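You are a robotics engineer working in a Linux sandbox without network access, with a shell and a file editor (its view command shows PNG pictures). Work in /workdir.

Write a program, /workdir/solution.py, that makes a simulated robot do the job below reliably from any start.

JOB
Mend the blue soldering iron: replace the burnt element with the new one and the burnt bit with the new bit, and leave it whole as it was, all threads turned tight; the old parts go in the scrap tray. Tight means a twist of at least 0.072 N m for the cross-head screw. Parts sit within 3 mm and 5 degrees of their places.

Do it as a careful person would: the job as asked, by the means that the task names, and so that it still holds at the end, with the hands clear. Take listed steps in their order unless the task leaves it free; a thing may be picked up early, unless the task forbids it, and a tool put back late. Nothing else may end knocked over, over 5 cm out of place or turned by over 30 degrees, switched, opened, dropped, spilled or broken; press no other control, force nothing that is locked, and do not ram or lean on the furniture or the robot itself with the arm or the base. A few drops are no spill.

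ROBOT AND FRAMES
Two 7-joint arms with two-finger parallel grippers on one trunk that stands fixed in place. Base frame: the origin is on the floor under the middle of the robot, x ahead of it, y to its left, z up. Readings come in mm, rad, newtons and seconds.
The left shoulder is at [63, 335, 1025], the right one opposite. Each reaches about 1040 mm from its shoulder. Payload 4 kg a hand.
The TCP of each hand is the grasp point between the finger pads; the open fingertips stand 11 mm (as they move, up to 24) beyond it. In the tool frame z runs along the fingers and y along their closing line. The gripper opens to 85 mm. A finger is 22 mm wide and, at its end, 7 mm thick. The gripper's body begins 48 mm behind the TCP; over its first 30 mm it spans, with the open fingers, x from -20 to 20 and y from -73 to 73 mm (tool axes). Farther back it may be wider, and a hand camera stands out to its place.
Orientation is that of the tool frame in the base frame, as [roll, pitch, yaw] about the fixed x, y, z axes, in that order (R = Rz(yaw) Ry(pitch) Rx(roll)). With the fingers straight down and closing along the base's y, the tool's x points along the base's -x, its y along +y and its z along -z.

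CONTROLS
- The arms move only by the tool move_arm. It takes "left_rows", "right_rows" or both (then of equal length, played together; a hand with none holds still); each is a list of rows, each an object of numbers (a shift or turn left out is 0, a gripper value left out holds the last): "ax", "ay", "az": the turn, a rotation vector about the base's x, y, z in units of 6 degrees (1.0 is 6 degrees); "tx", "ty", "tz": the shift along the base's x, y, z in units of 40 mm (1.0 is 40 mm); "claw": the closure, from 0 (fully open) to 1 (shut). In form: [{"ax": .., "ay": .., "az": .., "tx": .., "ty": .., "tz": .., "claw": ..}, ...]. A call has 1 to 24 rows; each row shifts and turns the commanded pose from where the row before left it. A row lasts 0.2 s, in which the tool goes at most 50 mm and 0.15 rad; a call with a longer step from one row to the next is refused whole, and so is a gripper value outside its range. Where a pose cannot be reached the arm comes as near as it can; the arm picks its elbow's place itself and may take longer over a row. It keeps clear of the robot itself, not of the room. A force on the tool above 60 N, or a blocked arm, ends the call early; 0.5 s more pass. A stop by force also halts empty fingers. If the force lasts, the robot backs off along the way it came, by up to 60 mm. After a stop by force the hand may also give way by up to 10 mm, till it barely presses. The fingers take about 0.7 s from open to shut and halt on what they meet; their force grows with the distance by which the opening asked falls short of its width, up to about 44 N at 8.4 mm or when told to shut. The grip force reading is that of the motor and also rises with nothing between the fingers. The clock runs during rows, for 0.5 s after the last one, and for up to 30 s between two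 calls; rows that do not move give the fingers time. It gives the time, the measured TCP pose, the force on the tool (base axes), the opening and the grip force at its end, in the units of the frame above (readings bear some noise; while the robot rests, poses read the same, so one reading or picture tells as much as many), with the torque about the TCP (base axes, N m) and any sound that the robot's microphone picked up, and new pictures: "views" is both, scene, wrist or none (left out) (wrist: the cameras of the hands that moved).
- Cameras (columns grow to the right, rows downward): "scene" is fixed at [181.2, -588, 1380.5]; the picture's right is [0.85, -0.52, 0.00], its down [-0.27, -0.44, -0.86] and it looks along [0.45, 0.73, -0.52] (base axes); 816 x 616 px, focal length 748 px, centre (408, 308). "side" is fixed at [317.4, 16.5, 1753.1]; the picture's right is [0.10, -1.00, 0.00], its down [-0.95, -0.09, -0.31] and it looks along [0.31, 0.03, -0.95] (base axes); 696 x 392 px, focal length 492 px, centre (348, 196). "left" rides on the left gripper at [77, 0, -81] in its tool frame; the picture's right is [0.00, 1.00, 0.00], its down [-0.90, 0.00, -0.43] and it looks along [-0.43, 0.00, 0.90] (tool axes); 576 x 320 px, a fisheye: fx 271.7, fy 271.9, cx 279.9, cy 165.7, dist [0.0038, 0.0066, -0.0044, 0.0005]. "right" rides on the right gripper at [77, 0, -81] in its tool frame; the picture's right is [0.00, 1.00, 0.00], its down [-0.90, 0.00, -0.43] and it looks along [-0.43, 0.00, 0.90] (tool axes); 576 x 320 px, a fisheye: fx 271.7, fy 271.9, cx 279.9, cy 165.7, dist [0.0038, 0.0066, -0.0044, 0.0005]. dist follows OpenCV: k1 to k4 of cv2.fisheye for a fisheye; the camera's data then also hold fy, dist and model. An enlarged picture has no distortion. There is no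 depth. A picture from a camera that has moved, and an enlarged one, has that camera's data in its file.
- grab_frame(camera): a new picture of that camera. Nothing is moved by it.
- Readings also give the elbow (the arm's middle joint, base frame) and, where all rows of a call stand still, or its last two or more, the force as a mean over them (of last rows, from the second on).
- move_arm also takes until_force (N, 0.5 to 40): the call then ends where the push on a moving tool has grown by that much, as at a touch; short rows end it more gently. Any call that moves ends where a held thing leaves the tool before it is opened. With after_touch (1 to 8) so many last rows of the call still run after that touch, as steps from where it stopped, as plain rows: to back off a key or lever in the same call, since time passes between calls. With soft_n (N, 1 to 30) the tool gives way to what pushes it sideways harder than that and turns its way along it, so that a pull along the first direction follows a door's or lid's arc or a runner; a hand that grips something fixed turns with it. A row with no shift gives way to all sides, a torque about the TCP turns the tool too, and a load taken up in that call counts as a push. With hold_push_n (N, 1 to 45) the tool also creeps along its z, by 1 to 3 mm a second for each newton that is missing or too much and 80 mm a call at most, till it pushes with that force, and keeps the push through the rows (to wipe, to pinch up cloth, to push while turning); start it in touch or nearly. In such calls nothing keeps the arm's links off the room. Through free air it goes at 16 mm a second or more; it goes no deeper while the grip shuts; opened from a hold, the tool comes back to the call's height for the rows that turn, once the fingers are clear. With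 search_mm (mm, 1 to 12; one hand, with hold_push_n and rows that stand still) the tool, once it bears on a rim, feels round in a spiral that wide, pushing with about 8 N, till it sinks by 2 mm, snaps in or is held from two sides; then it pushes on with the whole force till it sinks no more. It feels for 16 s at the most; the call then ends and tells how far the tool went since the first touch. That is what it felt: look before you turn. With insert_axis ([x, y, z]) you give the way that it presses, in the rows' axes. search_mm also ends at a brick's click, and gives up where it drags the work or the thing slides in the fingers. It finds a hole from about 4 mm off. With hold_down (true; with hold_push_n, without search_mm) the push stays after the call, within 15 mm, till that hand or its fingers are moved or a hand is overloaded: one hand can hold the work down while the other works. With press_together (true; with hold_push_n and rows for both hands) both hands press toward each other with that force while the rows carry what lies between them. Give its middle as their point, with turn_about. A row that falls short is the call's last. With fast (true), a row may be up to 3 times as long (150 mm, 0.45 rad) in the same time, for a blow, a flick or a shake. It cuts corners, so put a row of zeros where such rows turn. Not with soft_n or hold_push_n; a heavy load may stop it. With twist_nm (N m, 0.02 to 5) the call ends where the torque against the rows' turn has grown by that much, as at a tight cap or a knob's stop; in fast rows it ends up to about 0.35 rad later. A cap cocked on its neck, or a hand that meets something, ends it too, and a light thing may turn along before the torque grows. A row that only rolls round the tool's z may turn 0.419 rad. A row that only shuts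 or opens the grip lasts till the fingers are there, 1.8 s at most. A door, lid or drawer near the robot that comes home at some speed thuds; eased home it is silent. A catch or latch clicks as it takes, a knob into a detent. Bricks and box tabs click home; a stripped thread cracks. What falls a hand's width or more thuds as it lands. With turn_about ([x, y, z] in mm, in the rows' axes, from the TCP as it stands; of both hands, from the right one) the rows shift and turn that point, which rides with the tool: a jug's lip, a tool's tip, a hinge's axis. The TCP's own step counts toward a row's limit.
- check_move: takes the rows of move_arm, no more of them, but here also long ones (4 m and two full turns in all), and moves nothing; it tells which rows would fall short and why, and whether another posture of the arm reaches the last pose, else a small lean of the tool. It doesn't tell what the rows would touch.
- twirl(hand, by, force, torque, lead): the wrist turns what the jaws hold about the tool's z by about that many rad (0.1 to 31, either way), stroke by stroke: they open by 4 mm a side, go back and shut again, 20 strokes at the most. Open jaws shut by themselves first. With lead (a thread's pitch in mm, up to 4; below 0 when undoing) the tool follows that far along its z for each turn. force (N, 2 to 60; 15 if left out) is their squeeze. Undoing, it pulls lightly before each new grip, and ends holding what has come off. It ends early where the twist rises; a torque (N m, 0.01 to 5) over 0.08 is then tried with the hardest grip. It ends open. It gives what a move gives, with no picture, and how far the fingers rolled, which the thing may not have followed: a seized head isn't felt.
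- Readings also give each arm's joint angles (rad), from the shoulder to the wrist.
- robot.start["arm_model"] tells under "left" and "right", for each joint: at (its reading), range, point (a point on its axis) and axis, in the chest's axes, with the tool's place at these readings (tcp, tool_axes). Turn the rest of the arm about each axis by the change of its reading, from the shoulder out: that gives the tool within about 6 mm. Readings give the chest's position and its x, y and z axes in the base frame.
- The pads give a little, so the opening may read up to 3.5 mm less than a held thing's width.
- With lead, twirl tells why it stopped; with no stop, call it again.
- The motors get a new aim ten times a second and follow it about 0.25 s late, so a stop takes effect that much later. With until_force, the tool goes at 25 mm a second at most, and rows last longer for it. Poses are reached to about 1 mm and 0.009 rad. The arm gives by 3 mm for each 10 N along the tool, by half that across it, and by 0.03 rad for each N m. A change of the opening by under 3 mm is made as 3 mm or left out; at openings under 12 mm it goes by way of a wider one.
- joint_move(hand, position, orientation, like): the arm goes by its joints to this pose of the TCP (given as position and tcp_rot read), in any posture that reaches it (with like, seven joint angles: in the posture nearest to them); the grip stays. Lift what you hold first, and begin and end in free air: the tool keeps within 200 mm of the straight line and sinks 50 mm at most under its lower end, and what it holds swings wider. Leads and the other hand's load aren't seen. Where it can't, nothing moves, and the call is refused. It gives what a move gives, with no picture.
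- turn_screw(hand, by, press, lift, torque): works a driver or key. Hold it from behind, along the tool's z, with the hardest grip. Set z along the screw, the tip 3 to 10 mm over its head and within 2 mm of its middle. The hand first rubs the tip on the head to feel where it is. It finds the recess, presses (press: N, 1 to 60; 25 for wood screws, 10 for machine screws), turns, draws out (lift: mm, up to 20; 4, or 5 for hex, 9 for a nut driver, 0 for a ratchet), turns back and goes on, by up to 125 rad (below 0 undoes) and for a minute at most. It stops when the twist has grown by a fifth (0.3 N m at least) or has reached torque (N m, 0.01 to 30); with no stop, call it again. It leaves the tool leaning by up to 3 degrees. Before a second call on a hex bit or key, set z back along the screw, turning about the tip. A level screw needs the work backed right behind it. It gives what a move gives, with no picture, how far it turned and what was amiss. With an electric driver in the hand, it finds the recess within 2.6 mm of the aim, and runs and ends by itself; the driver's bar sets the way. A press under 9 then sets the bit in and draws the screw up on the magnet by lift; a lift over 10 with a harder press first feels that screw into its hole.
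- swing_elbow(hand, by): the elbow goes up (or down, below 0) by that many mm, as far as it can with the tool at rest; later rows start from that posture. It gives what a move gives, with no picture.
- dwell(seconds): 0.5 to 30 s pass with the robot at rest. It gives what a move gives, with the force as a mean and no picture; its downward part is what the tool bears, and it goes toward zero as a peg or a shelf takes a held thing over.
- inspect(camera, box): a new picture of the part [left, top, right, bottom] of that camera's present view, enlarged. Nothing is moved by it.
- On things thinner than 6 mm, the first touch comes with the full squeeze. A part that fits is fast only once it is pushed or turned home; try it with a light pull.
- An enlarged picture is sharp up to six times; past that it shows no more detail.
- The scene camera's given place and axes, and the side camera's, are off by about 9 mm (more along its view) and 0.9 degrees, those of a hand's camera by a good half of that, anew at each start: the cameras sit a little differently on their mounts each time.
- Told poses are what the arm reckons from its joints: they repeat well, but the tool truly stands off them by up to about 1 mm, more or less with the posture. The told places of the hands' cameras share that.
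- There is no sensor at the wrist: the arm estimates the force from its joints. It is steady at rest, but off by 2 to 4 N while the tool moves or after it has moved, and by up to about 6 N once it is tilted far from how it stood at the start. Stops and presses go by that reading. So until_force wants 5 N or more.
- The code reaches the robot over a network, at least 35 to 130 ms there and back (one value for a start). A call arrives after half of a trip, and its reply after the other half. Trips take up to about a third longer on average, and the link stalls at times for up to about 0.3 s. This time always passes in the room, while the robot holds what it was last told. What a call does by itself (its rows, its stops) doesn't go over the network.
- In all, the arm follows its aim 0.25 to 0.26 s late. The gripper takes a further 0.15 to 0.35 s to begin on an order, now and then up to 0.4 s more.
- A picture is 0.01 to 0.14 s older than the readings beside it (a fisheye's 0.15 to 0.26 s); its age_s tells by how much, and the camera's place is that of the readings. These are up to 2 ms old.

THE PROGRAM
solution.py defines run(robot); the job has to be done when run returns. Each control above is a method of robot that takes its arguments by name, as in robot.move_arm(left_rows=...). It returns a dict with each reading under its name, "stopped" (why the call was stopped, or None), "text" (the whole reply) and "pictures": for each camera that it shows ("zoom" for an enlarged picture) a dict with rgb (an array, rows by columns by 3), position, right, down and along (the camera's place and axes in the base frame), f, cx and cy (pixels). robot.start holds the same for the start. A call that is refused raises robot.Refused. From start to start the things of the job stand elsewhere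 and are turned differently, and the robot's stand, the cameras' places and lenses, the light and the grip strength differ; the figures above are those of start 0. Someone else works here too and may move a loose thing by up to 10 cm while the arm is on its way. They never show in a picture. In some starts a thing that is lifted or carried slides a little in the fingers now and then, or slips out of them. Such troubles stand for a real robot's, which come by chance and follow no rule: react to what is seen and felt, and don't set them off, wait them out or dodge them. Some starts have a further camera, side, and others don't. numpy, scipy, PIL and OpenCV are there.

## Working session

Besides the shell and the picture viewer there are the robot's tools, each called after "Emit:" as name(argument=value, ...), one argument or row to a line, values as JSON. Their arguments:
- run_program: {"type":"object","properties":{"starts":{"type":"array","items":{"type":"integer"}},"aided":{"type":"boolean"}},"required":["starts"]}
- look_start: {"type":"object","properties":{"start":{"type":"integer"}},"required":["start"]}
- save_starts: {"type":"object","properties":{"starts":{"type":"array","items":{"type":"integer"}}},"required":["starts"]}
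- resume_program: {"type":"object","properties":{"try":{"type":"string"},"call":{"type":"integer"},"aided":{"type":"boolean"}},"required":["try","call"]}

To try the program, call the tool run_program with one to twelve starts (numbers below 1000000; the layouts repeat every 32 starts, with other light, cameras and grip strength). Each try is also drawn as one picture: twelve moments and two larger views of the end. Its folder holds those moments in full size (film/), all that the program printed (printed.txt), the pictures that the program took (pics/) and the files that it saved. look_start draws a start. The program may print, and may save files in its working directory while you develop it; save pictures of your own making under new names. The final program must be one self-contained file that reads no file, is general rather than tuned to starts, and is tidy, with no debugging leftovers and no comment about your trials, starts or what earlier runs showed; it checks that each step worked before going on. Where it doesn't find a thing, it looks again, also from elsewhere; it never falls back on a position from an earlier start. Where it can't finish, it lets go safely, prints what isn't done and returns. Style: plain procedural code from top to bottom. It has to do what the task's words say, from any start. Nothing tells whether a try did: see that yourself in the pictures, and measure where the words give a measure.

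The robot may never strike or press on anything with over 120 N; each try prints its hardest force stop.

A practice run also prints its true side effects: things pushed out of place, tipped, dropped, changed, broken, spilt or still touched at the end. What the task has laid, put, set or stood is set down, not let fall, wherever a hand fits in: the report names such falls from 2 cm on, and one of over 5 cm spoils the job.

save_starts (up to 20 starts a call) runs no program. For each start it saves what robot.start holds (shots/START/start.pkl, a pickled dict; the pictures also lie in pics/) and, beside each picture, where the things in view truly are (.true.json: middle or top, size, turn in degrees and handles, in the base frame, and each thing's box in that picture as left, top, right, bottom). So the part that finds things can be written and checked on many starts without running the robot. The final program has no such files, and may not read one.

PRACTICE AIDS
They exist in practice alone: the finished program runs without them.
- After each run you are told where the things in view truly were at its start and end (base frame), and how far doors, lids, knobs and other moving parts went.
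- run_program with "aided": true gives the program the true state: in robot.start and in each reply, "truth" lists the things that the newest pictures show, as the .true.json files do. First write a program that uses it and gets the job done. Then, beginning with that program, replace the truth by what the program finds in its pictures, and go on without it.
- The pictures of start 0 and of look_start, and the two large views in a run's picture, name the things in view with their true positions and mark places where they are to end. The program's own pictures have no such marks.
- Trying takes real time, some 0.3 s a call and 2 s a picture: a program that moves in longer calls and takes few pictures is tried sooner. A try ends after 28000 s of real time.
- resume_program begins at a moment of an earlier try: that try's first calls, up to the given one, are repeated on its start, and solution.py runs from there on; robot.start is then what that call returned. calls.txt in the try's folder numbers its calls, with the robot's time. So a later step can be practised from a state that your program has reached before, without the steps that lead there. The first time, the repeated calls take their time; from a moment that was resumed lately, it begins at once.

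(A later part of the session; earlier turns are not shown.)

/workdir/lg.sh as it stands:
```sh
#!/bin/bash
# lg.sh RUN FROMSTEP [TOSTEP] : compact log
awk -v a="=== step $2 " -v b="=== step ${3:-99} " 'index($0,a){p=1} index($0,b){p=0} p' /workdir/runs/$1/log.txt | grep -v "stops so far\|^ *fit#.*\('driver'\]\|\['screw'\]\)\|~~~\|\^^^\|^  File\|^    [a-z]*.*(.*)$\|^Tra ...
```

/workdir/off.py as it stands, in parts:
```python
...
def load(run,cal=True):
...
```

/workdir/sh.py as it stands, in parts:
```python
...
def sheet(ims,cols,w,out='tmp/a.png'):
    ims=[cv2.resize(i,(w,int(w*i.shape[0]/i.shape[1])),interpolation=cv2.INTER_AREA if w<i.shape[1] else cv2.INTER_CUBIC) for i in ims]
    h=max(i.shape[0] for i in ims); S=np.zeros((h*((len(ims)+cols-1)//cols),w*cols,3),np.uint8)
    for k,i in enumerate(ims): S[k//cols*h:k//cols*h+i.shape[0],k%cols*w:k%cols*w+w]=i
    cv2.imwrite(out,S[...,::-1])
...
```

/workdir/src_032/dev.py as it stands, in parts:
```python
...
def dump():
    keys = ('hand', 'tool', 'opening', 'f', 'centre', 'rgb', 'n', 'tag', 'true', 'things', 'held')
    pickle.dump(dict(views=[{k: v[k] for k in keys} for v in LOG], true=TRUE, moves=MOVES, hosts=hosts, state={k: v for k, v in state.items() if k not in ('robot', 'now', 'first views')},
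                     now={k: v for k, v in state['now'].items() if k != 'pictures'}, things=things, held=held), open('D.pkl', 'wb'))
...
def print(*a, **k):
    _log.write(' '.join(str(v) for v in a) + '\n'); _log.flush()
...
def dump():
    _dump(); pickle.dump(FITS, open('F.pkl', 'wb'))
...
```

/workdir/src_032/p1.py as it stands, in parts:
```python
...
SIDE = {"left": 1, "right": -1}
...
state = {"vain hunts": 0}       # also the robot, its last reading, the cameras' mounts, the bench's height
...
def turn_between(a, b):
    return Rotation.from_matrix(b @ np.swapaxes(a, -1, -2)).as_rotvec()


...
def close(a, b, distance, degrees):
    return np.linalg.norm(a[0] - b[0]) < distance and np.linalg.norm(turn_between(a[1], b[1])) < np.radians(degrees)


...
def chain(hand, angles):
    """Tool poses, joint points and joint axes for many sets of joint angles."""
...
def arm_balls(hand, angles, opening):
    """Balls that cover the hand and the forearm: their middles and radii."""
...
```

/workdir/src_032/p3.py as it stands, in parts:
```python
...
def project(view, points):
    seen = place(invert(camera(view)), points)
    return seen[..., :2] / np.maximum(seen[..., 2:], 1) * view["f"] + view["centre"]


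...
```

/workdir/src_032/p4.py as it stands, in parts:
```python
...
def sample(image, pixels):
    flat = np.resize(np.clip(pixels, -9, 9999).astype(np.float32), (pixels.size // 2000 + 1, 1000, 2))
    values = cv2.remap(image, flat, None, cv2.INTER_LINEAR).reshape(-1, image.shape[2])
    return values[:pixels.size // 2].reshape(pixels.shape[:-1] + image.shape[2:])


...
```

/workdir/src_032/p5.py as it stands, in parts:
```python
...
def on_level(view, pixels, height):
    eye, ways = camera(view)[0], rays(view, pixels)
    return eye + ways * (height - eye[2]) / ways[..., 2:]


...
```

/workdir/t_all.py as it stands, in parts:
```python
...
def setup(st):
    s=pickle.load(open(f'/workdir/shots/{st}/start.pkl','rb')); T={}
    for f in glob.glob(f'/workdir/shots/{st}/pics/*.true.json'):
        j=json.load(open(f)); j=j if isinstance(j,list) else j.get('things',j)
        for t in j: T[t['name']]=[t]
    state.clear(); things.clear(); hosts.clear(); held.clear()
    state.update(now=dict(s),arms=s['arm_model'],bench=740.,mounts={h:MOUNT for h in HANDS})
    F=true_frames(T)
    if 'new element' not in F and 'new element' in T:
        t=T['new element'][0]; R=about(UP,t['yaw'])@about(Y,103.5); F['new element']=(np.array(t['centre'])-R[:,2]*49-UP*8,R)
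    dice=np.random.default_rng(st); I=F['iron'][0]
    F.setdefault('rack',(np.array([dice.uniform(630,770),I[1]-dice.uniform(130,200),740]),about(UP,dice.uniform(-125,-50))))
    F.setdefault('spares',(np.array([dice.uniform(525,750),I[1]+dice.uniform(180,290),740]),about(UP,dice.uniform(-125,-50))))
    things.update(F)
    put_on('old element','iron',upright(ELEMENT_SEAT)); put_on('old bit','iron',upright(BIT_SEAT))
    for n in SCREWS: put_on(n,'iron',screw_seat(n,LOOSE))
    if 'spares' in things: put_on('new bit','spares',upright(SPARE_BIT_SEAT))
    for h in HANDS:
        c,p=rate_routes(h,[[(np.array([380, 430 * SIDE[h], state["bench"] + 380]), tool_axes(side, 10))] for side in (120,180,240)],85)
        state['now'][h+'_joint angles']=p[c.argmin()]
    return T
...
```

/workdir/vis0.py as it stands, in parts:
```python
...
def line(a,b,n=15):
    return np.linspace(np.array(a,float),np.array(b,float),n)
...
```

```bash
cd /workdir && cat > t_pairs.py <<'EOF'
exec(open('/workdir/off.py').read())
run=sys.argv[1]
V,D=load(run,False); print(len(V),'views', state['bench'])
print([(v['n'],v['rgb'].shape,round(v['f'])) for v in V[:16]])
W=[v for v in V if v['f']<700 and v['opening']>80]
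out=[]
for i,a in enumerate(W):
    for b in W[i+1:]:
        if a['hand']==b['hand'] and close(a['tool'],b['tool'],3,1.5) and abs(a['f']-b['f'])<20 and a['tag']!=b['tag']:
            out.append((a['n'],b['n'],a['tag'],b['tag'],round(np.linalg.norm(a['tool'][0]-b['tool'][0]),2),round(np.degrees(np.linalg.norm(turn_between(a['tool'][1],b['tool'][1]))),2),a['tool'][0].round()))
print(len(out))
for o in out[::max(1,len(out)//30)]: print(o)
EOF
python t_pairs.py 032_start13; cat vv.py; cat sh.py
```

```text
1109 views 739.7077420123851
[(3, (576, 576, 3), 369), (5, (576, 576, 3), 369), (7, (576, 576, 3), 369), (10, (576, 576, 3), 369), (12, (576, 576, 3), 369), (14, (576, 576, 3), 410), (16, (576, 576, 3), 1442), (19, (576, 576, 3), 369), (21, (576, 576, 3), 369), (23, (576, 576, 3), 369), (26, (576, 576, 3), 369), (28, (576, 576, 3), 369), (30, (576, 576, 3), 410), (32, (576, 576, 3), 1442), (37, (576, 576, 3), 607), (55, (576, 576, 3), 372)]
6
(2336, 3529, '9', '12', np.float64(0.7), np.float64(0.06), array([572., -21., 860.]))
(2336, 3640, '9', '12', np.float64(0.77), np.float64(0.2), array([572., -21., 860.]))
(2369, 3502, '9', '12', np.float64(1.05), np.float64(0.43), array([402., -55., 902.]))
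(2369, 3612, '9', '12', np.float64(1.0), np.float64(0.38), array([402., -55., 902.]))
(2369, 3866, '9', '12', np.float64(1.28), np.float64(0.28), array([402., -55., 902.]))
(2630, 3154, '10', '12', np.float64(0.91), np.float64(0.34), array([463.,  72., 860.]))
# vv.py cols width run:n ... : raw views with the believed things drawn
exec(open('/workdir/off.py').read())
ims=[]; cache={}
for a in sys.argv[3:]:
    run,n=a.split(':')
    if run not in cache: cache={run:load(run,False)}
    v={v['n']:v for v in cache[run][0]}[int(n)]
    im=v['rgb'].copy()
    if os.environ.get('DRAW'): im=draw(v,[(kind_of(k),f) for k,f in v['things'].items()],spacing=3)
    ims.append(cv2.putText(im,a[-8:],(5,25),0,.8,(0,255,0),2))
sheet(ims,int(sys.argv[1]),int(sys.argv[2]),'tmp/a.png')
import pickle,sys,cv2,numpy as np
def sheet(ims,cols,w,out='tmp/a.png'):
    ims=[cv2.resize(i,(w,int(w*i.shape[0]/i.shape[1])),interpolation=cv2.INTER_AREA if w<i.shape[1] else cv2.INTER_CUBIC) for i in ims]
    h=max(i.shape[0] for i in ims); S=np.zeros((h*((len(ims)+cols-1)//cols),w*cols,3),np.uint8)
    for k,i in enumerate(ims): S[k//cols*h:k//cols*h+i.shape[0],k%cols*w:k%cols*w+w]=i
    cv2.imwrite(out,S[...,::-1])
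if __name__=='__main__':
    V=pickle.load(open(sys.argv[1]+'/D.pkl','rb'))['views']
    V=eval('V'+sys.argv[4]) if len(sys.argv)>4 else V; [v.update(rgb=cv2.imdecode(v['rgb'],1)) for v in V if v['rgb'].ndim<3]
    sheet([cv2.putText(v['rgb'].copy(),'%s %s'%(v['n'],v['tag']),(5,25),0,.8,(0,255,0),2) for v in V],int(sys.argv[2]),int(sys.argv[3]))
```

View /workdir/runs/032_start7/film.png

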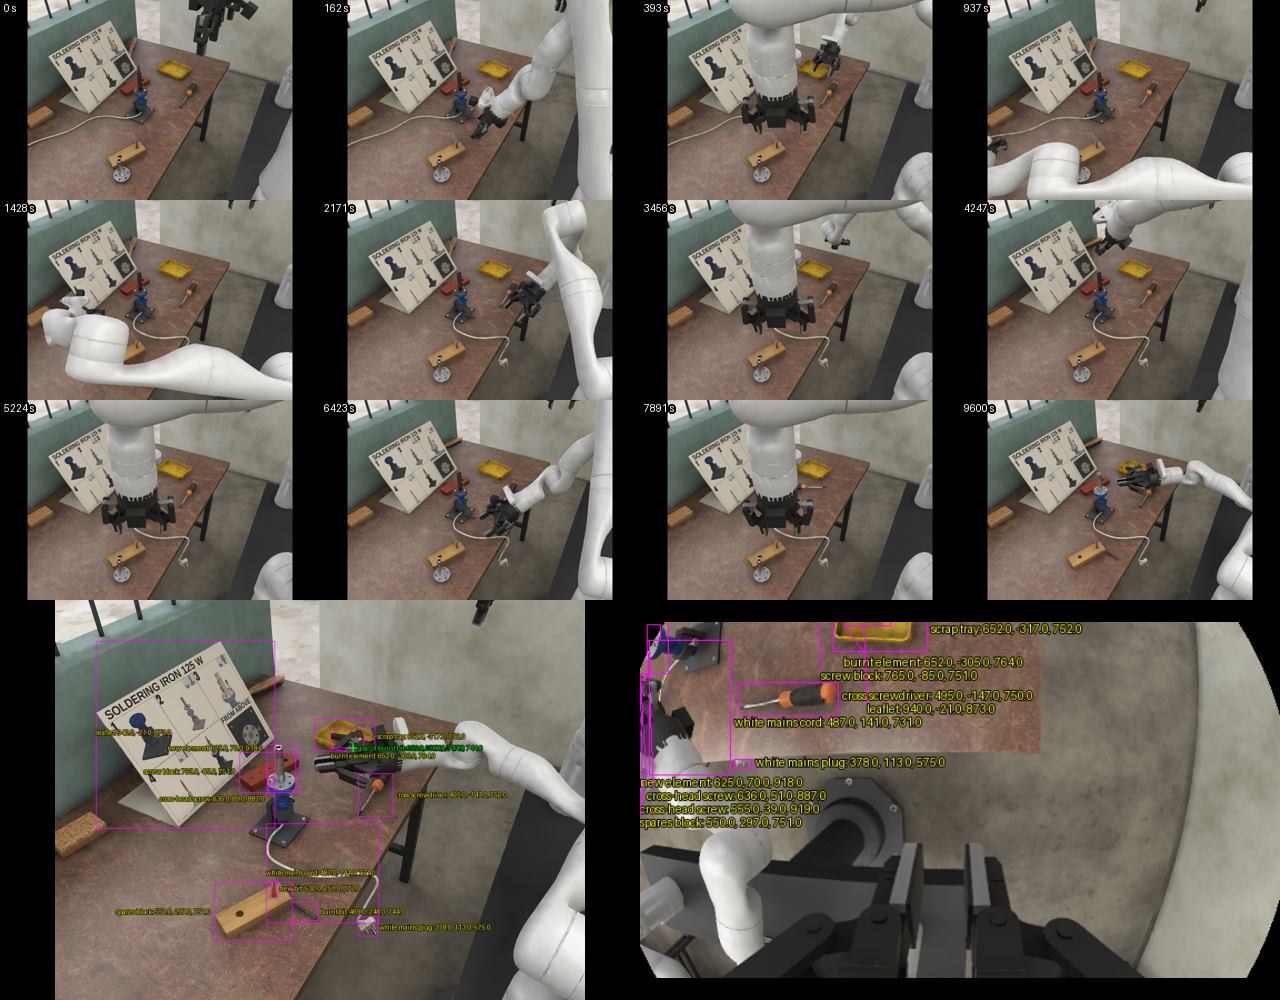

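```bash
cd /workdir && cat > t_diff.py <<'EOF'
exec(open('/workdir/off.py').read())
V,D=load('032_start13',False); N={v['n']:v for v in V}
def warp(a,b,z):
    px=np.dstack(np.meshgrid(np.arange(a['rgb'].shape[1]),np.arange(a['rgb'].shape[0]))).astype(float)
    return sample(b['rgb'].astype(np.float32),project(b,on_level(a,px,z)))
ims=[]
for i,j in ((2336,3529),(2369,3502),(2630,3154)):
    a,b=N[i],N[j]; A=a['rgb'].astype(np.float32); B=warp(a,b,741)
    d=cv2.GaussianBlur(np.log(A+10)-np.log(B+10),(0,0),1.2); print(a['f'],np.median(d,(0,1)),np.median(np.abs(d-np.median(d,(0,1)))))
    ims+=[a['rgb'],B.astype(np.uint8),np.clip(128+500*d,0,255).astype(np.uint8)]
sheet(ims,3,480)
EOF
python t_diff.py
```

```text
371.6 [-0.08 -0.08 -0.08] 0.01521486
371.7 [0.05 0.05 0.05] 0.020569064
371.7 [-0.04 -0.04 -0.04] 0.025101576
```

View /workdir/tmp/a.png

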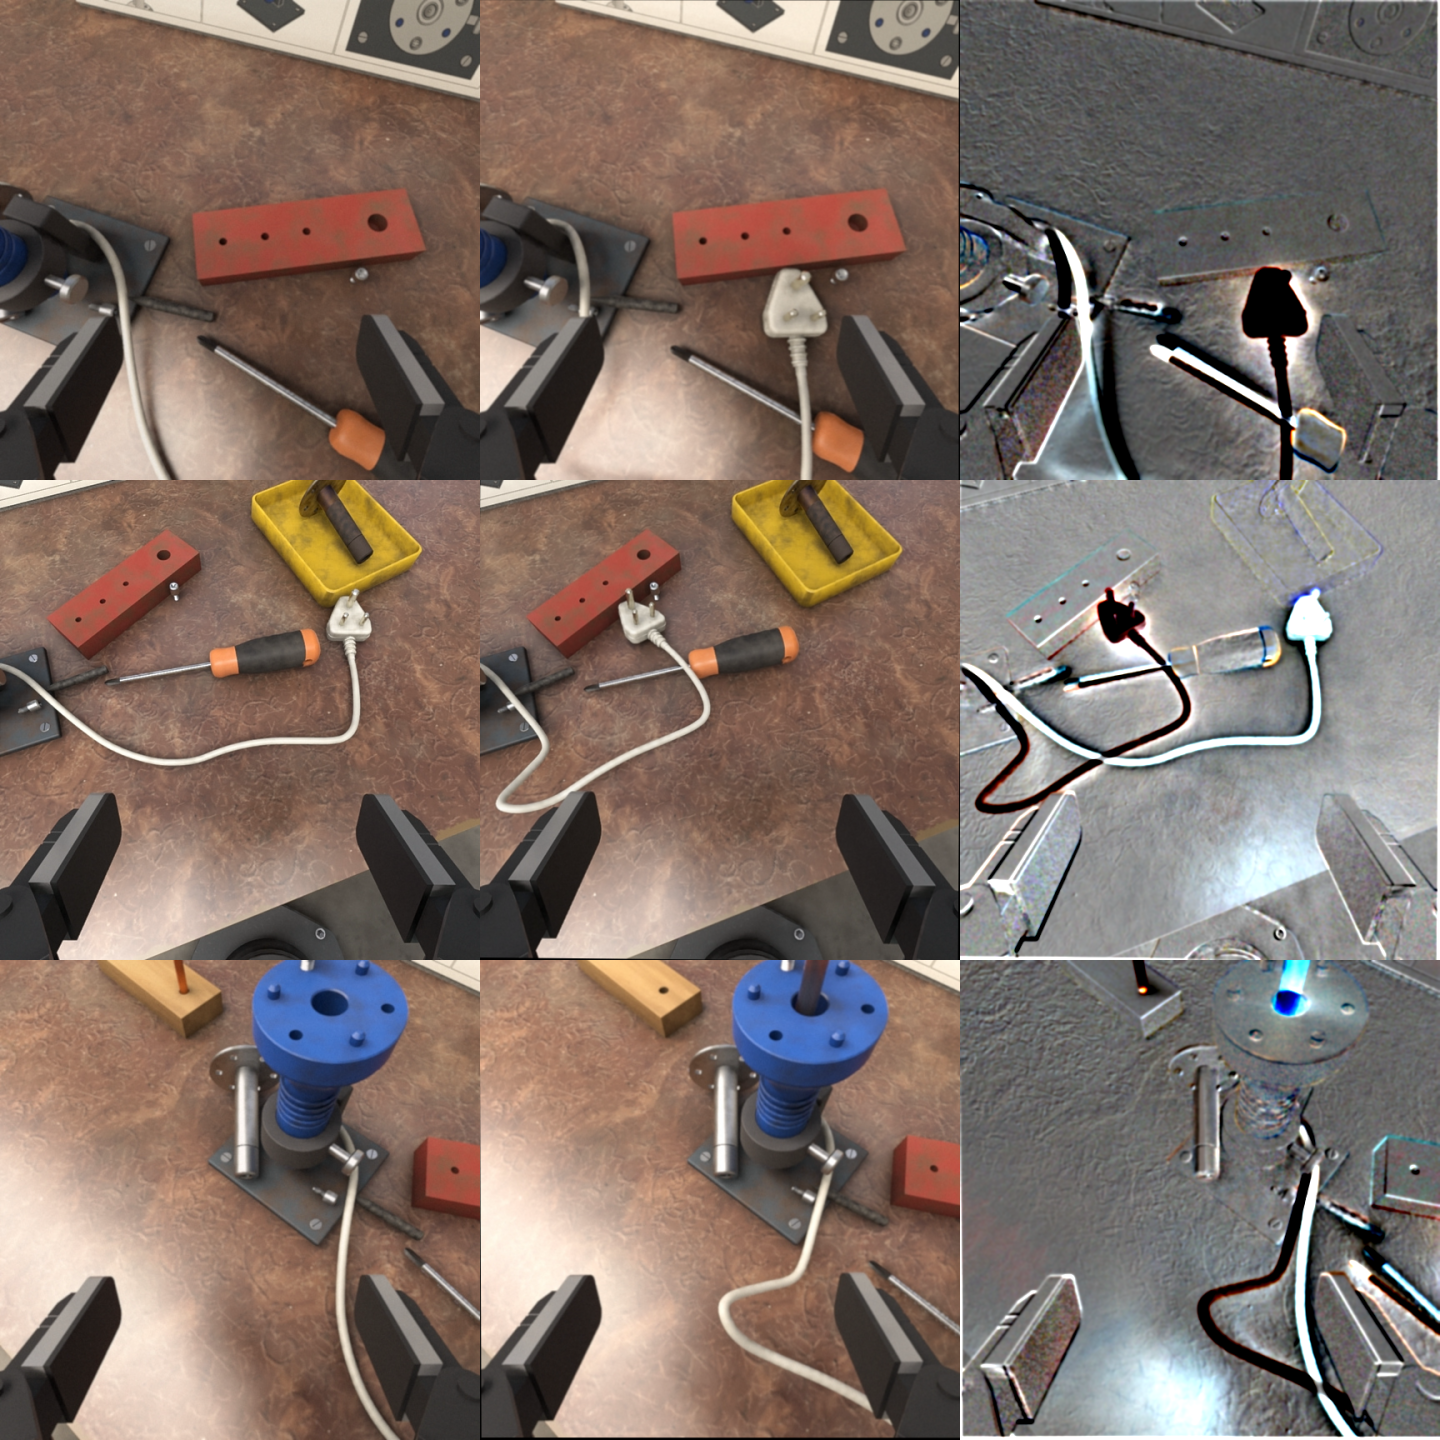

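```bash
cd /workdir && W=200 ./lg.sh 032_start7 10 | head -40; echo; W=200 ./lg.sh 032_start18 10 | tail -32; echo; W=190 ./lg.sh 032_start7 6 7 | grep -v "fit#\|search\|TEXT" | head -60
```

```text
=== step 10 putting in the first screw call 4759 t 9527.1 real 9244
>take (first screw,(<[602.5 71.3 877.2] z[ 0. -0. 1.]>)) c 4759 t 9527.1
 choose_grip -> (6501.27,right,(90,11.50,(-11,0,21.50)),None) 
 >lay_in_the_open (first screw) c 4759 t 9527.1
 fit#346 v [4762] ['pivot', 'screw'] q 0.05 d [ 0.35 -0.06 -0.02] [-0.02 0.03 -0. ]
 search screw (<[494.5 22.4 744. ] z[-0.81 0.59 0. ]>,0.34)
 fit#347 v [4764] ['pivot', 'screw'] q 0.04 d [ 0.95 -0.06 -0.03] [-0. -0.06 0. ]
 search screw (<[497.8 20.6 744. ] z[-0.74 0.67 0. ]>,0.54)
 confirm (left,first screw) -> True 
 choose_grip -> (4.51,left,(90,11.50,(-11,0,21.50)),[ 1.45 1.19 0.37 1.74 -1.81 -1.28 0.31]) 
 route left 0 cost 3.4 [481.12 35.68 820.46] [ 1.1 0.86 0.86 1.6 -0.74 1.03 -2.43]
 fit#348 v [4771] ['pivot', 'screw'] q 0.35 d [ 0.69 -0.21 1.06] [-0.06 0.07 -0. ]
 search screw (<[496.5 21.6 744. ] z[-0.74 0.67 0. ]>,0.78)
 confirm (left,first screw,0) -> True 
 grip_and_lift -> True w 8.8 F [-1.2 1.5 -1.6]
take -> left 
>deliver c 4778 t 9565.9
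 JOINT STEP FAILED left [ 1.68 1.41 1.29 1.74 -0.3 0.74 -1.88] [ 1.95 1.8 1.45 1.75 -0.14 0.6 -1.7 ]
 JOINT STEP FAILED left [ 1.68 1.41 1.29 1.74 -0.3 0.74 -1.88] [ 1.95 1.8 1.45 1.75 -0.14 0.6 -1.7 ]
 JOINT STEP FAILED left [ 1.71 1.21 1.44 1.72 -0.17 0.85 -1.76] [ 1.95 1.67 1.52 1.8 -0.08 0.56 -1.61]
 JOINT STEP FAILED left [ 1.74 1.49 1.52 1.65 -0.4 0.89 -1.64] [ 1.8 1.82 1.68 1.63 -0.5 0.85 -1.69]
 JOINT STEP FAILED left [ 1.73 1.48 1.56 1.64 -0.38 0.89 -1.83] [ 1.83 1.61 1.62 1.77 -0.54 0.71 -1.94]
 JOINT STEP FAILED left [ 1.73 1.48 1.56 1.64 -0.38 0.89 -1.83] [ 2.02 1.89 1.5 1.91 -0.42 0.42 -1.47]
 JOINT STEP FAILED left [ 1.73 1.48 1.56 1.64 -0.38 0.89 -1.83] [ 2.02 1.89 1.5 1.91 -0.42 0.42 -1.47]
 JOINT STEP FAILED left [ 1.73 1.43 1.59 1.64 -0.35 0.9 -1.8 ] [ 2. 1.74 1.57 1.96 -0.35 0.37 -1.37]
 JOINT STEP FAILED left [ 1.74 1.34 1.53 1.7 -0.51 0.89 -1.56] [ 1.8 1.63 1.65 1.73 -0.65 0.8 -1.5 ]
 JOINT STEP FAILED left [ 1.74 1.32 1.55 1.68 -0.48 0.9 -1.75] [ 1.86 1.59 1.67 1.83 -0.68 0.71 -1.89]
 JOINT STEP FAILED left [ 1.74 1.32 1.55 1.68 -0.48 0.9 -1.75] [ 1.86 1.7 1.36 1.58 0.07 0.79 -1.86]
 JOINT STEP FAILED left [ 1.74 1.32 1.55 1.68 -0.48 0.9 -1.75] [ 1.8 1.51 1.46 1.63 -0.21 0.85 -1.81]
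 JOINT STEP FAILED left [ 1.74 1.28 1.59 1.67 -0.45 0.93 -1.73] [ 1.87 1.58 1.42 1.63 0.13 0.77 -1.78]
 JOINT STEP FAILED left [ 1.76 1.71 1.51 1.47 -0.14 0.97 -1.77] [ 1.79 1.66 1.35 1.49 0.13 0.93 -1.71]
 JOINT STEP FAILED left [ 1.75 1.73 1.55 1.46 -0.14 0.98 -1.98] [ 1.8 1.63 1.55 1.61 -0.28 0.79 -1.98]
<run_path>.NoWay: the left hand finds no way to get there
Trouble in putting in the first screw the left hand finds no way to get there
tep)(*args); break
<run_path>.NoWay: the left hand finds no way to get there
During handling of the above exception, another exception occurred:
 (tilt, height, _), length = SHAPES[kind]["rests"][1], SHAPES[kind]["profile"][-1][0]
IndexError: list index out of range

 STOP 3447 move_arm stopped in row 8 (right hand): TOUCH
 >hunt (first screw,[ 560. -140. 751.62]) c 3449 t 7706.8
HUNTED first screw <[ 560.5 -149. 744.1] z[0. 1. 0.]> [([694.0, -181.0, 750.0], 0, 60.0), ([561.0, -140.0, 744.0], 89, 1.0)]
 choose_grip -> (3.90,left,(90,11.50,(-11,0,21.50)),[ 1.9 1.57 1.17 1.48 0.33 0.99 -2.06]) 
 fit#351 v [3463] ['pivot', 'screw'] q 0.25 d [-0.15 0.19 -0.37] [ 0.03 -0.05 -0. ]
 search screw (<[ 561.5 -149.5 744.1] z[0. 1. 0.]>,0.76)
 confirm (left,first screw,0) -> True 
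 grip_and_lift -> True w 8.8 F [ 0.4 0.5 -2.1]
take -> left 
>deliver c 3470 t 7746.4
 JOINT STEP FAILED left [ 1.72 1.4 1.11 1.29 0.11 1.1 -1.99] [ 1.99 1.6 1.22 1.66 0.31 0.79 -2.07]
 JOINT STEP FAILED left [ 1.72 1.4 1.11 1.29 0.11 1.1 -1.99] [ 1.99 1.6 1.22 1.66 0.31 0.79 -2.07]
 JOINT STEP FAILED left [ 1.74 1.25 1.17 1.3 0.18 1.16 -1.88] [ 2.01 1.48 1.29 1.71 0.37 0.77 -1.99]
 JOINT STEP FAILED left [ 1.72 1.39 1.25 1.28 -0.02 1.22 -1.84] [ 1.79 1.66 1.46 1.29 -0.08 1.16 -2. ]
 JOINT STEP FAILED left [ 1.73 1.39 1.31 1.27 -0.01 1.24 -2. ] [ 1.82 1.29 1.35 1.5 -0.12 0.95 -2.1 ]
 JOINT STEP FAILED left [ 1.73 1.39 1.31 1.27 -0.01 1.24 -2. ] [ 1.9 1.57 1.19 1.48 0.3 0.98 -2.03]
 JOINT STEP FAILED left [ 1.73 1.39 1.31 1.27 -0.01 1.24 -2. ] [ 1.9 1.57 1.19 1.48 0.3 0.98 -2.03]
 JOINT STEP FAILED left [ 1.73 1.35 1.33 1.26 0.01 1.26 -1.97] [ 1.92 1.46 1.25 1.53 0.36 0.97 -1.96]
 JOINT STEP FAILED left [ 1.72 1.65 1.48 1.16 -0.11 1.31 -2. ] [ 1.83 1.55 1.16 1.39 0.35 1.11 -1.88]
 JOINT STEP FAILED left [ 1.71 1.67 1.52 1.15 -0.09 1.32 -2.22] [ 1.79 1.51 1.49 1.36 -0.19 1.08 -2.2 ]
 JOINT STEP FAILED left [ 1.71 1.67 1.52 1.15 -0.09 1.32 -2.22] [ 2.07 1.64 1.26 1.82 0.3 0.58 -2.1 ]
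 JOINT STEP FAILED left [ 1.71 1.67 1.52 1.15 -0.09 1.32 -2.22] [ 1.89 1.65 1.39 1.48 0.1 0.95 -2.16]
 JOINT STEP FAILED left [ 1.71 1.62 1.54 1.16 -0.07 1.31 -2.19] [ 2.08 1.52 1.34 1.87 0.37 0.56 -2.02]
 JOINT STEP FAILED left [ 1.73 1.39 1.36 1.29 -0.17 1.25 -1.94] [ 1.86 1.84 1.58 1.41 -0.18 1.03 -2.11]
 JOINT STEP FAILED left [ 1.73 1.4 1.4 1.28 -0.16 1.27 -2.13] [ 1.86 1.36 1.44 1.55 -0.24 0.93 -2.21]
<run_path>.NoWay: the left hand finds no way to get there
Trouble in putting in the first screw the left hand finds no way to get there
tep)(*args); break
<run_path>.NoWay: the left hand finds no way to get there
During handling of the above exception, another exception occurred:
 (tilt, height, _), length = SHAPES[kind]["rests"][1], SHAPES[kind]["profile"][-1][0]
IndexError: list index out of range

=== step 6 scrapping the burnt element call 4401 t 8829.2 real 8553
>take (old element,(<[ 606.2 -298.7 785.2] z[ 0.96 -0.13 -0.23]>,<[ 701.5 -312. 785.2] z[-0.96 0.13 -0.23]>)) c 4401 t 8829.2
 choose_grip -> (2.21,right,(70,32,(0,0,15)),[0.19 0.56 0.12 1.84 0.38 0.18 2.54]) 
 confirm (right,old element,0) -> True 
 grip_and_lift -> True w 17.8 F [-1.8 -1.5 -0.7]
take -> right 
>deliver c 4412 t 8846.5
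FORCED DROP (6, 'way') old element [627.22 -50.13 923.35]
>hunt (old element,[626.79 -50.04 923.24]) c 4417 t 8854.2
HUNTED old element <[436. 77.3 774.5] z[ 0.92 0.3 -0.27]> [([481.0, 92.0, 760.0], 104, 99.0)]
>take (old element,(<[ 606.2 -298.7 785.2] z[ 0.96 -0.13 -0.23]>,<[ 701.5 -312. 785.2] z[-0.96 0.13 -0.23]>)) c 4427 t 8884.1
 choose_grip -> (49.92,left,(88,55,(0,0,15)),None) 
 >lay_in_the_open (old element) c 4427 t 8884.1
 confirm (left,old element) -> True 
 grip_and_lift -> True w 17.8 F [-1.9 3.9 -3.9]
 >set_in_the_open (left,[-4.98 0. 18.39],25) c 4438 t 8900.3
 STOP 4444 move_arm stopped in row 3 (left hand): TOUCH
 >hunt (old element,[560. -60. 751.46]) c 4446 t 8916.0
HUNTED old element <[ 559.2 -113.3 771.6] z[ 0.01 0.97 -0.25]> [([559.0, -67.0, 760.0], 104, 170.0)]
 choose_grip -> (36.26,right,(88,55,(0,0,15)),None) 
 >lay_in_the_open (old element) c 4455 t 8936.2
 confirm (left,old element) -> True 
 grip_and_lift -> True w 17.8 F [-2.5 2.6 -2.8]
 >set_in_the_open (left,[-4.98 0. 18.39],25) c 4464 t 8951.0
 STOP 4467 move_arm stopped in row 4 (left hand): TOUCH
 >hunt (old element,[560. -60. 751.46]) c 4469 t 8962.3
HUNTED old element <[ 560.5 -113.8 771.4] z[ 0.01 0.97 -0.25]> [([560.0, -66.0, 760.0], 104, 170.0)]
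 choose_grip -> (49.87,right,(88,55,(0,0,15)),None) 
 >lay_in_the_open (old element) c 4478 t 8985.5
 confirm (right,old element) -> True 
 grip_and_lift -> True w 17.8 F [-1.2 -2.3 0. ]
 >set_in_the_open (right,[-4.98 0. 18.39],25) c 4488 t 9001.8
 STOP 4491 move_arm stopped in row 3 (right hand): TOUCH
 >hunt (old element,[560. -60. 751.46]) c 4493 t 9012.9
HUNTED old element <[ 558. -113.2 772.4] z[ 0.03 0.97 -0.25]> [([559.0, -66.0, 760.0], 104, 168.0)]
 choose_grip -> (41.43,right,(88,55,(0,0,15)),None) 
 >lay_in_the_open (old element) c 4501 t 9031.6
 confirm (left,old element) -> True 
 grip_and_lift -> True w 17.8 F [-0.9 3.8 -2.3]
 >set_in_the_open (left,[-4.98 0. 18.39],25) c 4512 t 9048.6
 STOP 4515 move_arm stopped in row 4 (left hand): TOUCH
 >hunt (old element,[560. -60. 751.46]) c 4517 t 9059.8
HUNTED old element <[ 560.1 -113.8 772.1] z[ 0.01 0.97 -0.25]> [([560.0, -66.0, 760.0], 104, 169.0)]
 choose_grip -> (39.32,right,(88,55,(0,0,15)),None) 
 >lay_in_the_open (old element) c 4526 t 9081.0
 confirm (right,old element) -> True 
 grip_and_lift -> True w 18.5 F [-1.5 -0.4 -0.7]
 >set_in_the_open (right,[-4.98 0. 18.39],25) c 4535 t 9096.5
 STOP 4538 move_arm stopped in row 3 (right hand): TOUCH
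 >hunt (old element,[560. -60. 751.46]) c 4540 t 9107.7
HUNTED old element <[ 560.3 -112.6 772.6] z[ 0.01 0.97 -0.25]> [([560.0, -65.0, 760.0], 104, 170.0)]
 choose_grip -> (30.36,right,(88,55,(0,0,15)),None) 
 >lay_in_the_open (old element) c 4548 t 9126.2
 confirm (right,old element) -> True 
 grip_and_lift -> True w 18.5 F [-0.2 -1.2 -0.3]
 >set_in_the_open (right,[-4.98 0. 18.39],25) c 4558 t 9143.0
 STOP 4561 move_arm stopped in row 3 (right hand): TOUCH
 >hunt (old element,[560. -60. 751.46]) c 4563 t 9154.4
HUNTED old element <[ 561.7 -112.3 771.8] z[-0.01 0.97 -0.23]> [([561.0, -64.0, 760.0], 103, 168.0)]
 choose_grip -> (3.04,right,(88,55,(0,0,15)),[ 0.09 1.09 0.28 0.6 -0.27 1.74 -0.07]) 
```

```bash
cd /workdir && cat > t_q.py <<'EOF'
import pickle,glob,re,numpy as np
np.set_printoptions(precision=2,suppress=True,linewidth=200)
import matplotlib; matplotlib.use('Agg'); import matplotlib.pyplot as plt
Q={'left':[],'right':[]}; B={'left':[],'right':[]}
for r in sorted(glob.glob('runs/03*')+glob.glob('runs/029*')+glob.glob('runs/028*')):
    D=pickle.load(open(r+'/D.pkl','rb'))
    for n,name,t,m in D['moves']:
        for h in Q: Q[h].append(m[h+'_joint angles'])
    for l in open(r+'/log.txt',errors='ignore'):
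        if 'JOINT STEP FAILED' in l:
            a=re.findall(r'\[([^\]]*)\]',l); B[l.split()[3]].append(np.array(a[1].split(),float))
print(D['state']['arms']['left']['range'],D['state']['arms']['right']['range'])
f,ax=plt.subplots(2,3,figsize=(15,9))
for i,h in enumerate(Q):
    q=np.unique(np.round(Q[h],2),axis=0); b=np.array(B[h]); print(h,len(q),q.min(0),q.max(0),len(b))
    for k,(x,y) in enumerate(((0,1),(0,2),(3,5))):
        ax[i,k].plot(q[:,x],q[:,y],'.',ms=2); ax[i,k].plot(b[:,x],b[:,y],'rx'); ax[i,k].set_title('%s q%d q%d'%(h,x,y))
plt.tight_layout(); plt.savefig('tmp/a.png',dpi=80)
EOF
python t_q.py
```

```text
Traceback (most recent call last):
  File "/workdir/t_q.py", line 3, in <module>
    import matplotlib; matplotlib.use('Agg'); import matplotlib.pyplot as plt
    ^^^^^^^^^^^^^^^^^
ModuleNotFoundError: No module named 'matplotlib'
```

```bash
cd /workdir && cat > t_q.py <<'EOF'
import pickle,glob,re,numpy as np,cv2
np.set_printoptions(precision=2,suppress=True,linewidth=200)
Q={'left':[],'right':[]}; B={'left':[],'right':[]}
for r in sorted(glob.glob('runs/03*')+glob.glob('runs/029*')+glob.glob('runs/028*')):
    D=pickle.load(open(r+'/D.pkl','rb'))
    for n,name,t,m in D['moves']:
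        for h in Q: Q[h].append(m[h+'_joint angles'])
    for l in open(r+'/log.txt',errors='ignore'):
        if 'JOINT STEP FAILED' in l:
            a=re.findall(r'\[([^\]]*)\]',l); B[l.split()[3]].append(np.array(a[1].split(),float))
print(D['state']['arms']['left']['range'],D['state']['arms']['right']['range'])
S=np.full((800,1200,3),255,np.uint8)
for i,h in enumerate(Q):
    q=np.unique(np.round(Q[h],2),axis=0); b=np.array(B[h]); print(h,len(q),q.min(0),q.max(0),len(b))
    for k,(x,y) in enumerate(((0,1),(0,2),(3,5))):
        P=lambda a,c:(int(400*k+200+a*75),int(400*i+200-c*75))
        for t in range(-2,3): cv2.line(S,P(t,-2.5),P(t,2.5),(200,200,200) if t else (0,0,0)); cv2.line(S,P(-2.5,t),P(2.5,t),(200,200,200) if t else (0,0,0))
        for a in q: cv2.circle(S,P(a[x],a[y]),1,(255,100,0),-1)
        for a in b: cv2.circle(S,P(a[x],a[y]),2,(0,0,255),-1)
        cv2.putText(S,'%s q%d q%d'%(h,x,y),P(-2.4,2.3),0,.6,(0,0,0),2)
cv2.imwrite('tmp/a.png',S); pickle.dump((Q,B),open('tmp/q.pkl','wb'))
EOF
python t_q.py
```

```text
[[-3.05433, 3.05433], [-2.19911, 2.19911], [-3.05433, 3.05433], [0.03491, 2.53073], [-3.05433, 3.05433], [-2.04204, 2.04204], [-3.05433, 3.05433]] [[-3.05433, 3.05433], [-2.19911, 2.19911], [-3.05433, 3.05433], [0.03491, 2.53073], [-3.05433, 3.05433], [-2.04204, 2.04204], [-3.05433, 3.05433]]
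left 15716 [-2.06 -1.34 -2.23  0.02 -2.99 -2.01 -2.87] [3.   1.75 2.64 2.48 2.7  2.04 2.98] 658
right 9388 [-1.88 -0.71 -2.07  0.07 -2.94 -1.99 -2.86] [3.   1.63 2.45 2.48 2.7  1.99 2.93] 309
```

View /workdir/tmp/a.png

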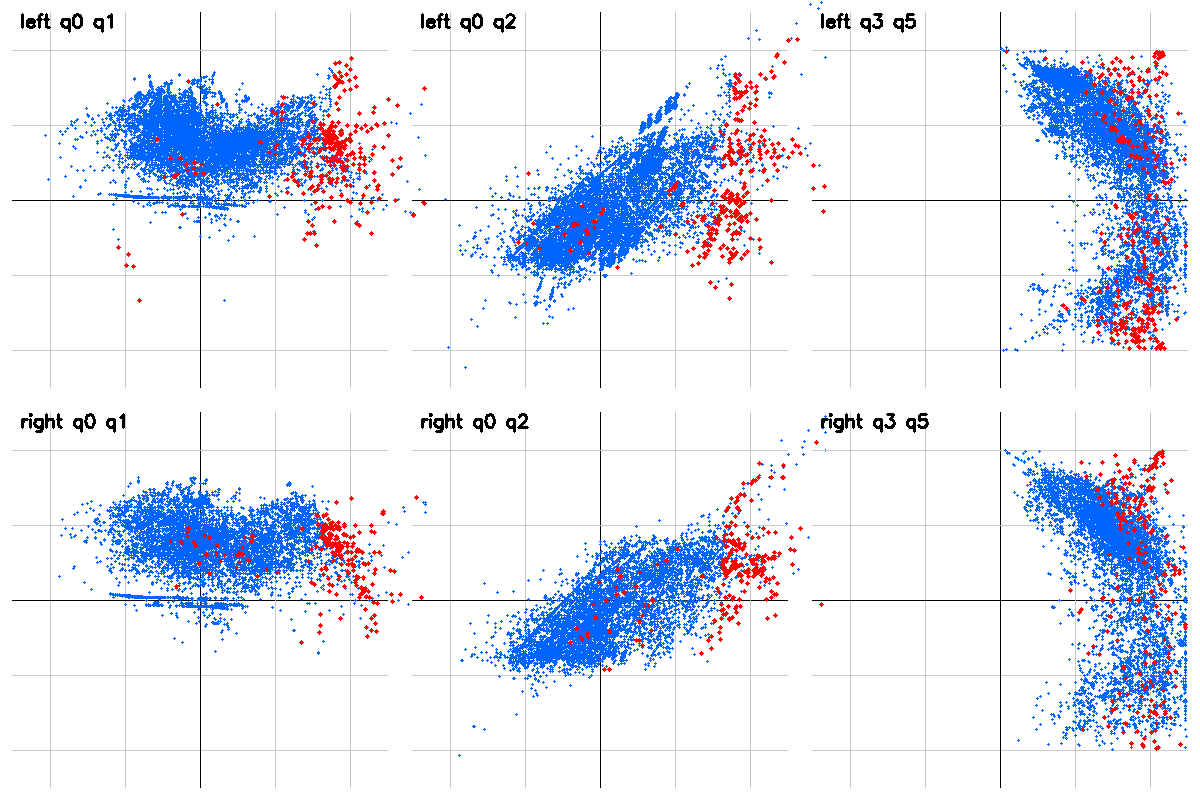

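```bash
cd /workdir && cat > t_q2.py <<'EOF'
exec(open('/workdir/off.py').read())
D=pickle.load(open('runs/030_start38/D.pkl','rb')); state.update(D['state']); state['now']=D['now']
Q,B=pickle.load(open('tmp/q.pkl','rb'))
S=np.full((900,1350,3),255,np.uint8)
for i,h in enumerate(Q):
    q=np.unique(np.round(Q[h],2),axis=0); b=np.array(B[h])
    E=[chain(h,a)[2] for a in (q,b)]; print(E[0][0])
    for k,(j,x,y) in enumerate(((3,1,0),(3,1,2),(5,1,0))):
        P=lambda p:(int(450*k+225+p[x]*.35*SIDE[h]-60),int(450*i+300-(p[y]-(1025 if y==2 else 0))*.35))
        for t in range(-400,801,100):
            o=np.array([0,0,1025.]); ex,ey=np.eye(3)[x]*SIDE[h],np.eye(3)[y]
            cv2.line(S,P(o+ex*t-ey*400),P(o+ex*t+ey*800),(210,210,210) if t else (0,0,0)); cv2.line(S,P(o+ey*t-ex*400),P(o+ey*t+ex*800),(210,210,210) if t else (0,0,0))
        for a in E[0][:,j]: cv2.circle(S,P(a),1,(255,100,0),-1)
        for a in E[1][:,j]: cv2.circle(S,P(a),2,(0,0,255),-1)
cv2.imwrite('tmp/a.png',S)
EOF
python t_q2.py
```

```text
[[  60.    330.1   896.4 ]
 [  55.21  327.58 1024.8 ]
 [ -25.26  465.36 1162.06]
 [ -94.65  609.09 1299.29]
 [-158.39  738.13 1148.34]
 [-193.61  802.22 1071.81]
 [ -64.76  755.59  975.65]]
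[[  60.   -329.9   896.4 ]
 [  54.86 -328.21 1024.8 ]
 [  29.29 -387.43 1225.15]
 [   8.51 -442.62 1427.22]
 [ 150.24 -367.57 1294.01]
 [ 222.96 -332.33 1225.41]
 [ 336.69 -276.71 1115.74]]
```

View /workdir/tmp/a.png

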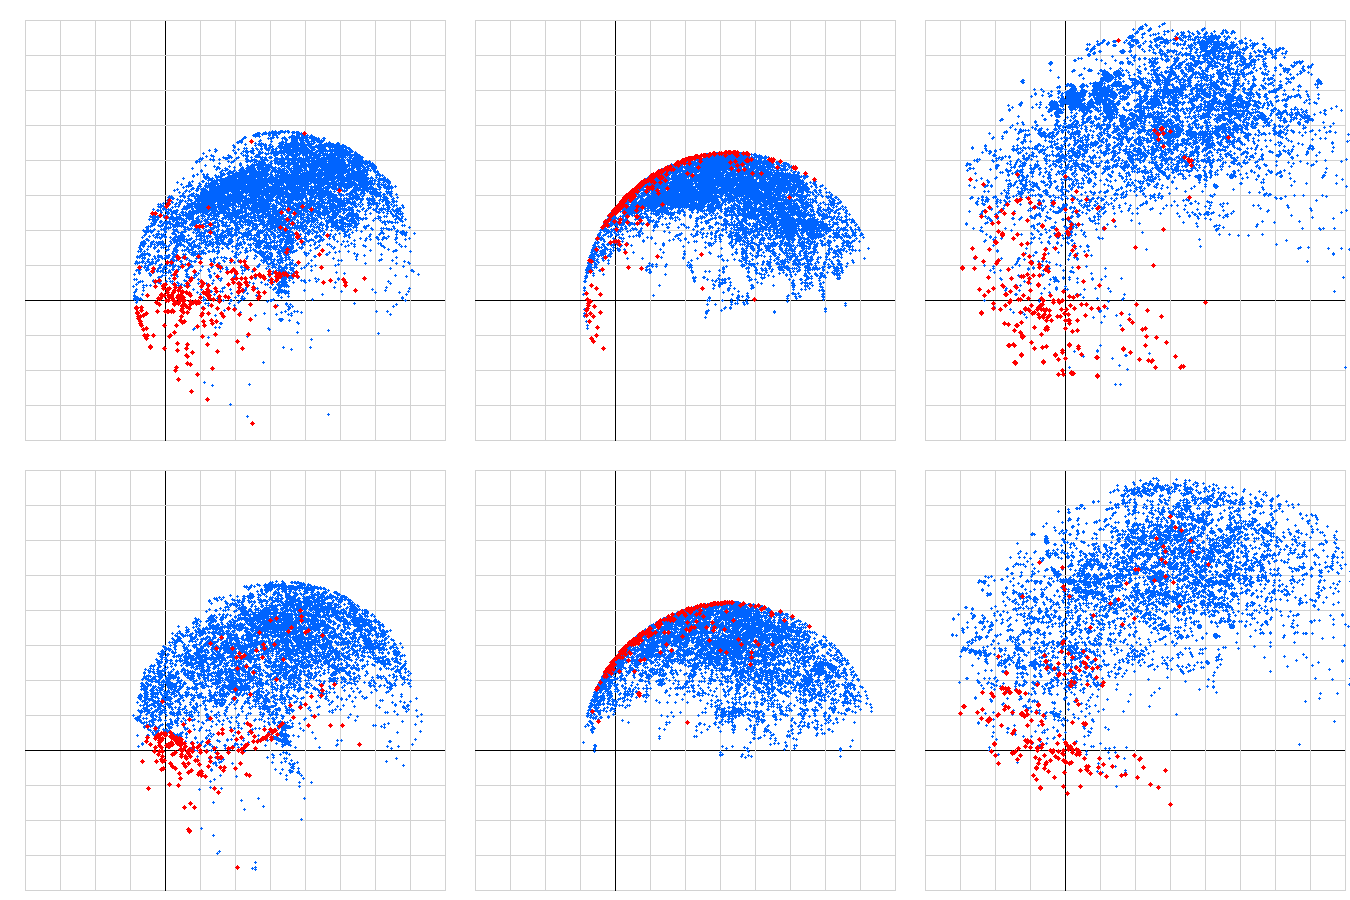

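```bash
cd /workdir && cat > t_q3.py <<'EOF'
exec(open('/workdir/off.py').read())
D=pickle.load(open('runs/030_start38/D.pkl','rb')); state.update(D['state']); state['now']=D['now']
Q,B=pickle.load(open('tmp/q.pkl','rb'))
G=[];F=[];qg=[];qf=[]
for h in Q:
    q=np.unique(np.round(Q[h],2),axis=0); b=np.unique(np.array(B[h]),axis=0)
    for a,L,l in ((q,G,qg),(b,F,qf)):
        m,r=arm_balls(h,a,40); L.append(m[:,r>30]); l.append(a)
G,F,qg,qf=map(np.concatenate,(G,F,qg,qf)); r=r[r>30]; print(len(G),len(F))
for lim in (1.5,1.6,1.7): print('q0',lim,(qf[:,0]>lim).mean(),(qg[:,0]>lim).mean())
for cx in (-300,-150,0):
    for R in (60,100,140,180):
        R-=cx
        d=lambda M:(np.linalg.norm(M[...,:2]-(cx,0),axis=2)-r).min(1)<R
        print(cx,R,'caught %.2f excl %.3f'%(d(F).mean(),d(G).mean()),' with q0: %.2f %.3f'%((d(F)|(qf[:,0]>1.6)).mean(),(d(G)|(qg[:,0]>1.6)).mean()))
for x in (0,50,100,150):
    d=lambda M:M[:,-1,0]<x
    print('elbow x',x,'caught %.2f excl %.3f'%(d(F).mean(),d(G).mean()))
rest=(qf[:,0]<1.6)&((np.linalg.norm(F[...,:2],axis=2)-r).min(1)>100)
print(qf[rest][::3])
EOF
python t_q3.py
```

```text
25104 553
q0 1.5 0.7956600361663653 0.020992670490758446
q0 1.6 0.7576853526220615 0.013463989802421925
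q0 1.7 0.6347197106690777 0.00940089228808158
-300 360 caught 0.87 excl 0.033  with q0: 0.87 0.034
-300 400 caught 0.88 excl 0.052  with q0: 0.88 0.052
-300 440 caught 0.89 excl 0.111  with q0: 0.89 0.111
-300 480 caught 0.90 excl 0.213  with q0: 0.90 0.213
-150 210 caught 0.86 excl 0.030  with q0: 0.87 0.031
-150 250 caught 0.87 excl 0.046  with q0: 0.88 0.046
-150 290 caught 0.88 excl 0.071  with q0: 0.88 0.071
-150 330 caught 0.89 excl 0.127  with q0: 0.89 0.127
0 60 caught 0.79 excl 0.024  with q0: 0.84 0.028
0 100 caught 0.82 excl 0.041  with q0: 0.86 0.043
0 140 caught 0.83 excl 0.064  with q0: 0.86 0.064
0 180 caught 0.85 excl 0.090  with q0: 0.87 0.091
elbow x 0 caught 0.36 excl 0.008
elbow x 50 caught 0.67 excl 0.047
elbow x 100 caught 0.83 excl 0.110
elbow x 150 caught 0.88 excl 0.149
[[-0.57  0.81 -0.35  1.92  1.49 -0.88 -0.43]
 [-0.35  0.32 -0.34  2.07  1.24 -0.52  0.3 ]
 [-0.33  0.32 -0.33  2.07  1.2  -0.55  0.3 ]
 [-0.26  0.55 -0.55  1.78  1.55 -0.23 -0.02]
 [-0.17  0.4  -0.45  1.71  2.09 -0.39 -0.57]
 [-0.08  0.5  -0.36  1.79  1.17 -0.43  0.49]
 [ 0.04  0.36 -0.12  1.65  2.25 -0.38 -2.04]
 [ 0.93  0.05  0.07  1.91 -1.77 -0.26  1.6 ]
 [ 0.99  1.16  0.16  2.1  -1.5  -1.16 -0.13]
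 [ 1.01  0.71  0.2   2.19 -1.59 -1.17  0.26]
 [ 1.09  1.07 -0.07  1.12 -1.68 -1.34  0.99]
 [ 1.11  1.36 -0.05  0.85 -1.74 -1.41  0.95]
 [ 1.45 -0.29 -0.44  2.07 -2.92 -1.85  0.78]
 [ 1.53 -0.44 -0.28  2.07  0.16  1.83 -2.44]
 [-0.4   0.78 -0.56  1.57 -1.91  0.16  1.05]
 [-0.23  0.75 -0.53  1.56 -1.9   0.17  0.8 ]
 [-0.15  0.96 -0.5   1.46 -1.44  0.61  1.57]
 [-0.01  0.49  0.24  1.56  1.81 -0.54  1.06]
 [ 0.12  0.84 -0.92  2.02 -0.26 -1.34  0.54]
 [ 0.22  0.62  0.17  1.64 -0.76  1.16 -1.49]
 [ 0.32  0.59  0.1   1.7  -0.71  0.9   1.31]
 [ 0.52  0.5   0.37  1.6  -0.64  1.01 -1.75]
 [ 0.56  0.7  -0.6   2.09 -0.58 -1.53  0.39]
 [ 0.65  0.53 -0.07  1.5  -1.5  -0.01  1.55]
 [ 0.77  0.31  0.47  2.09 -0.61  0.3  -2.27]
 [ 1.35 -0.57 -0.71  2.09 -2.99 -1.98  0.61]]
```

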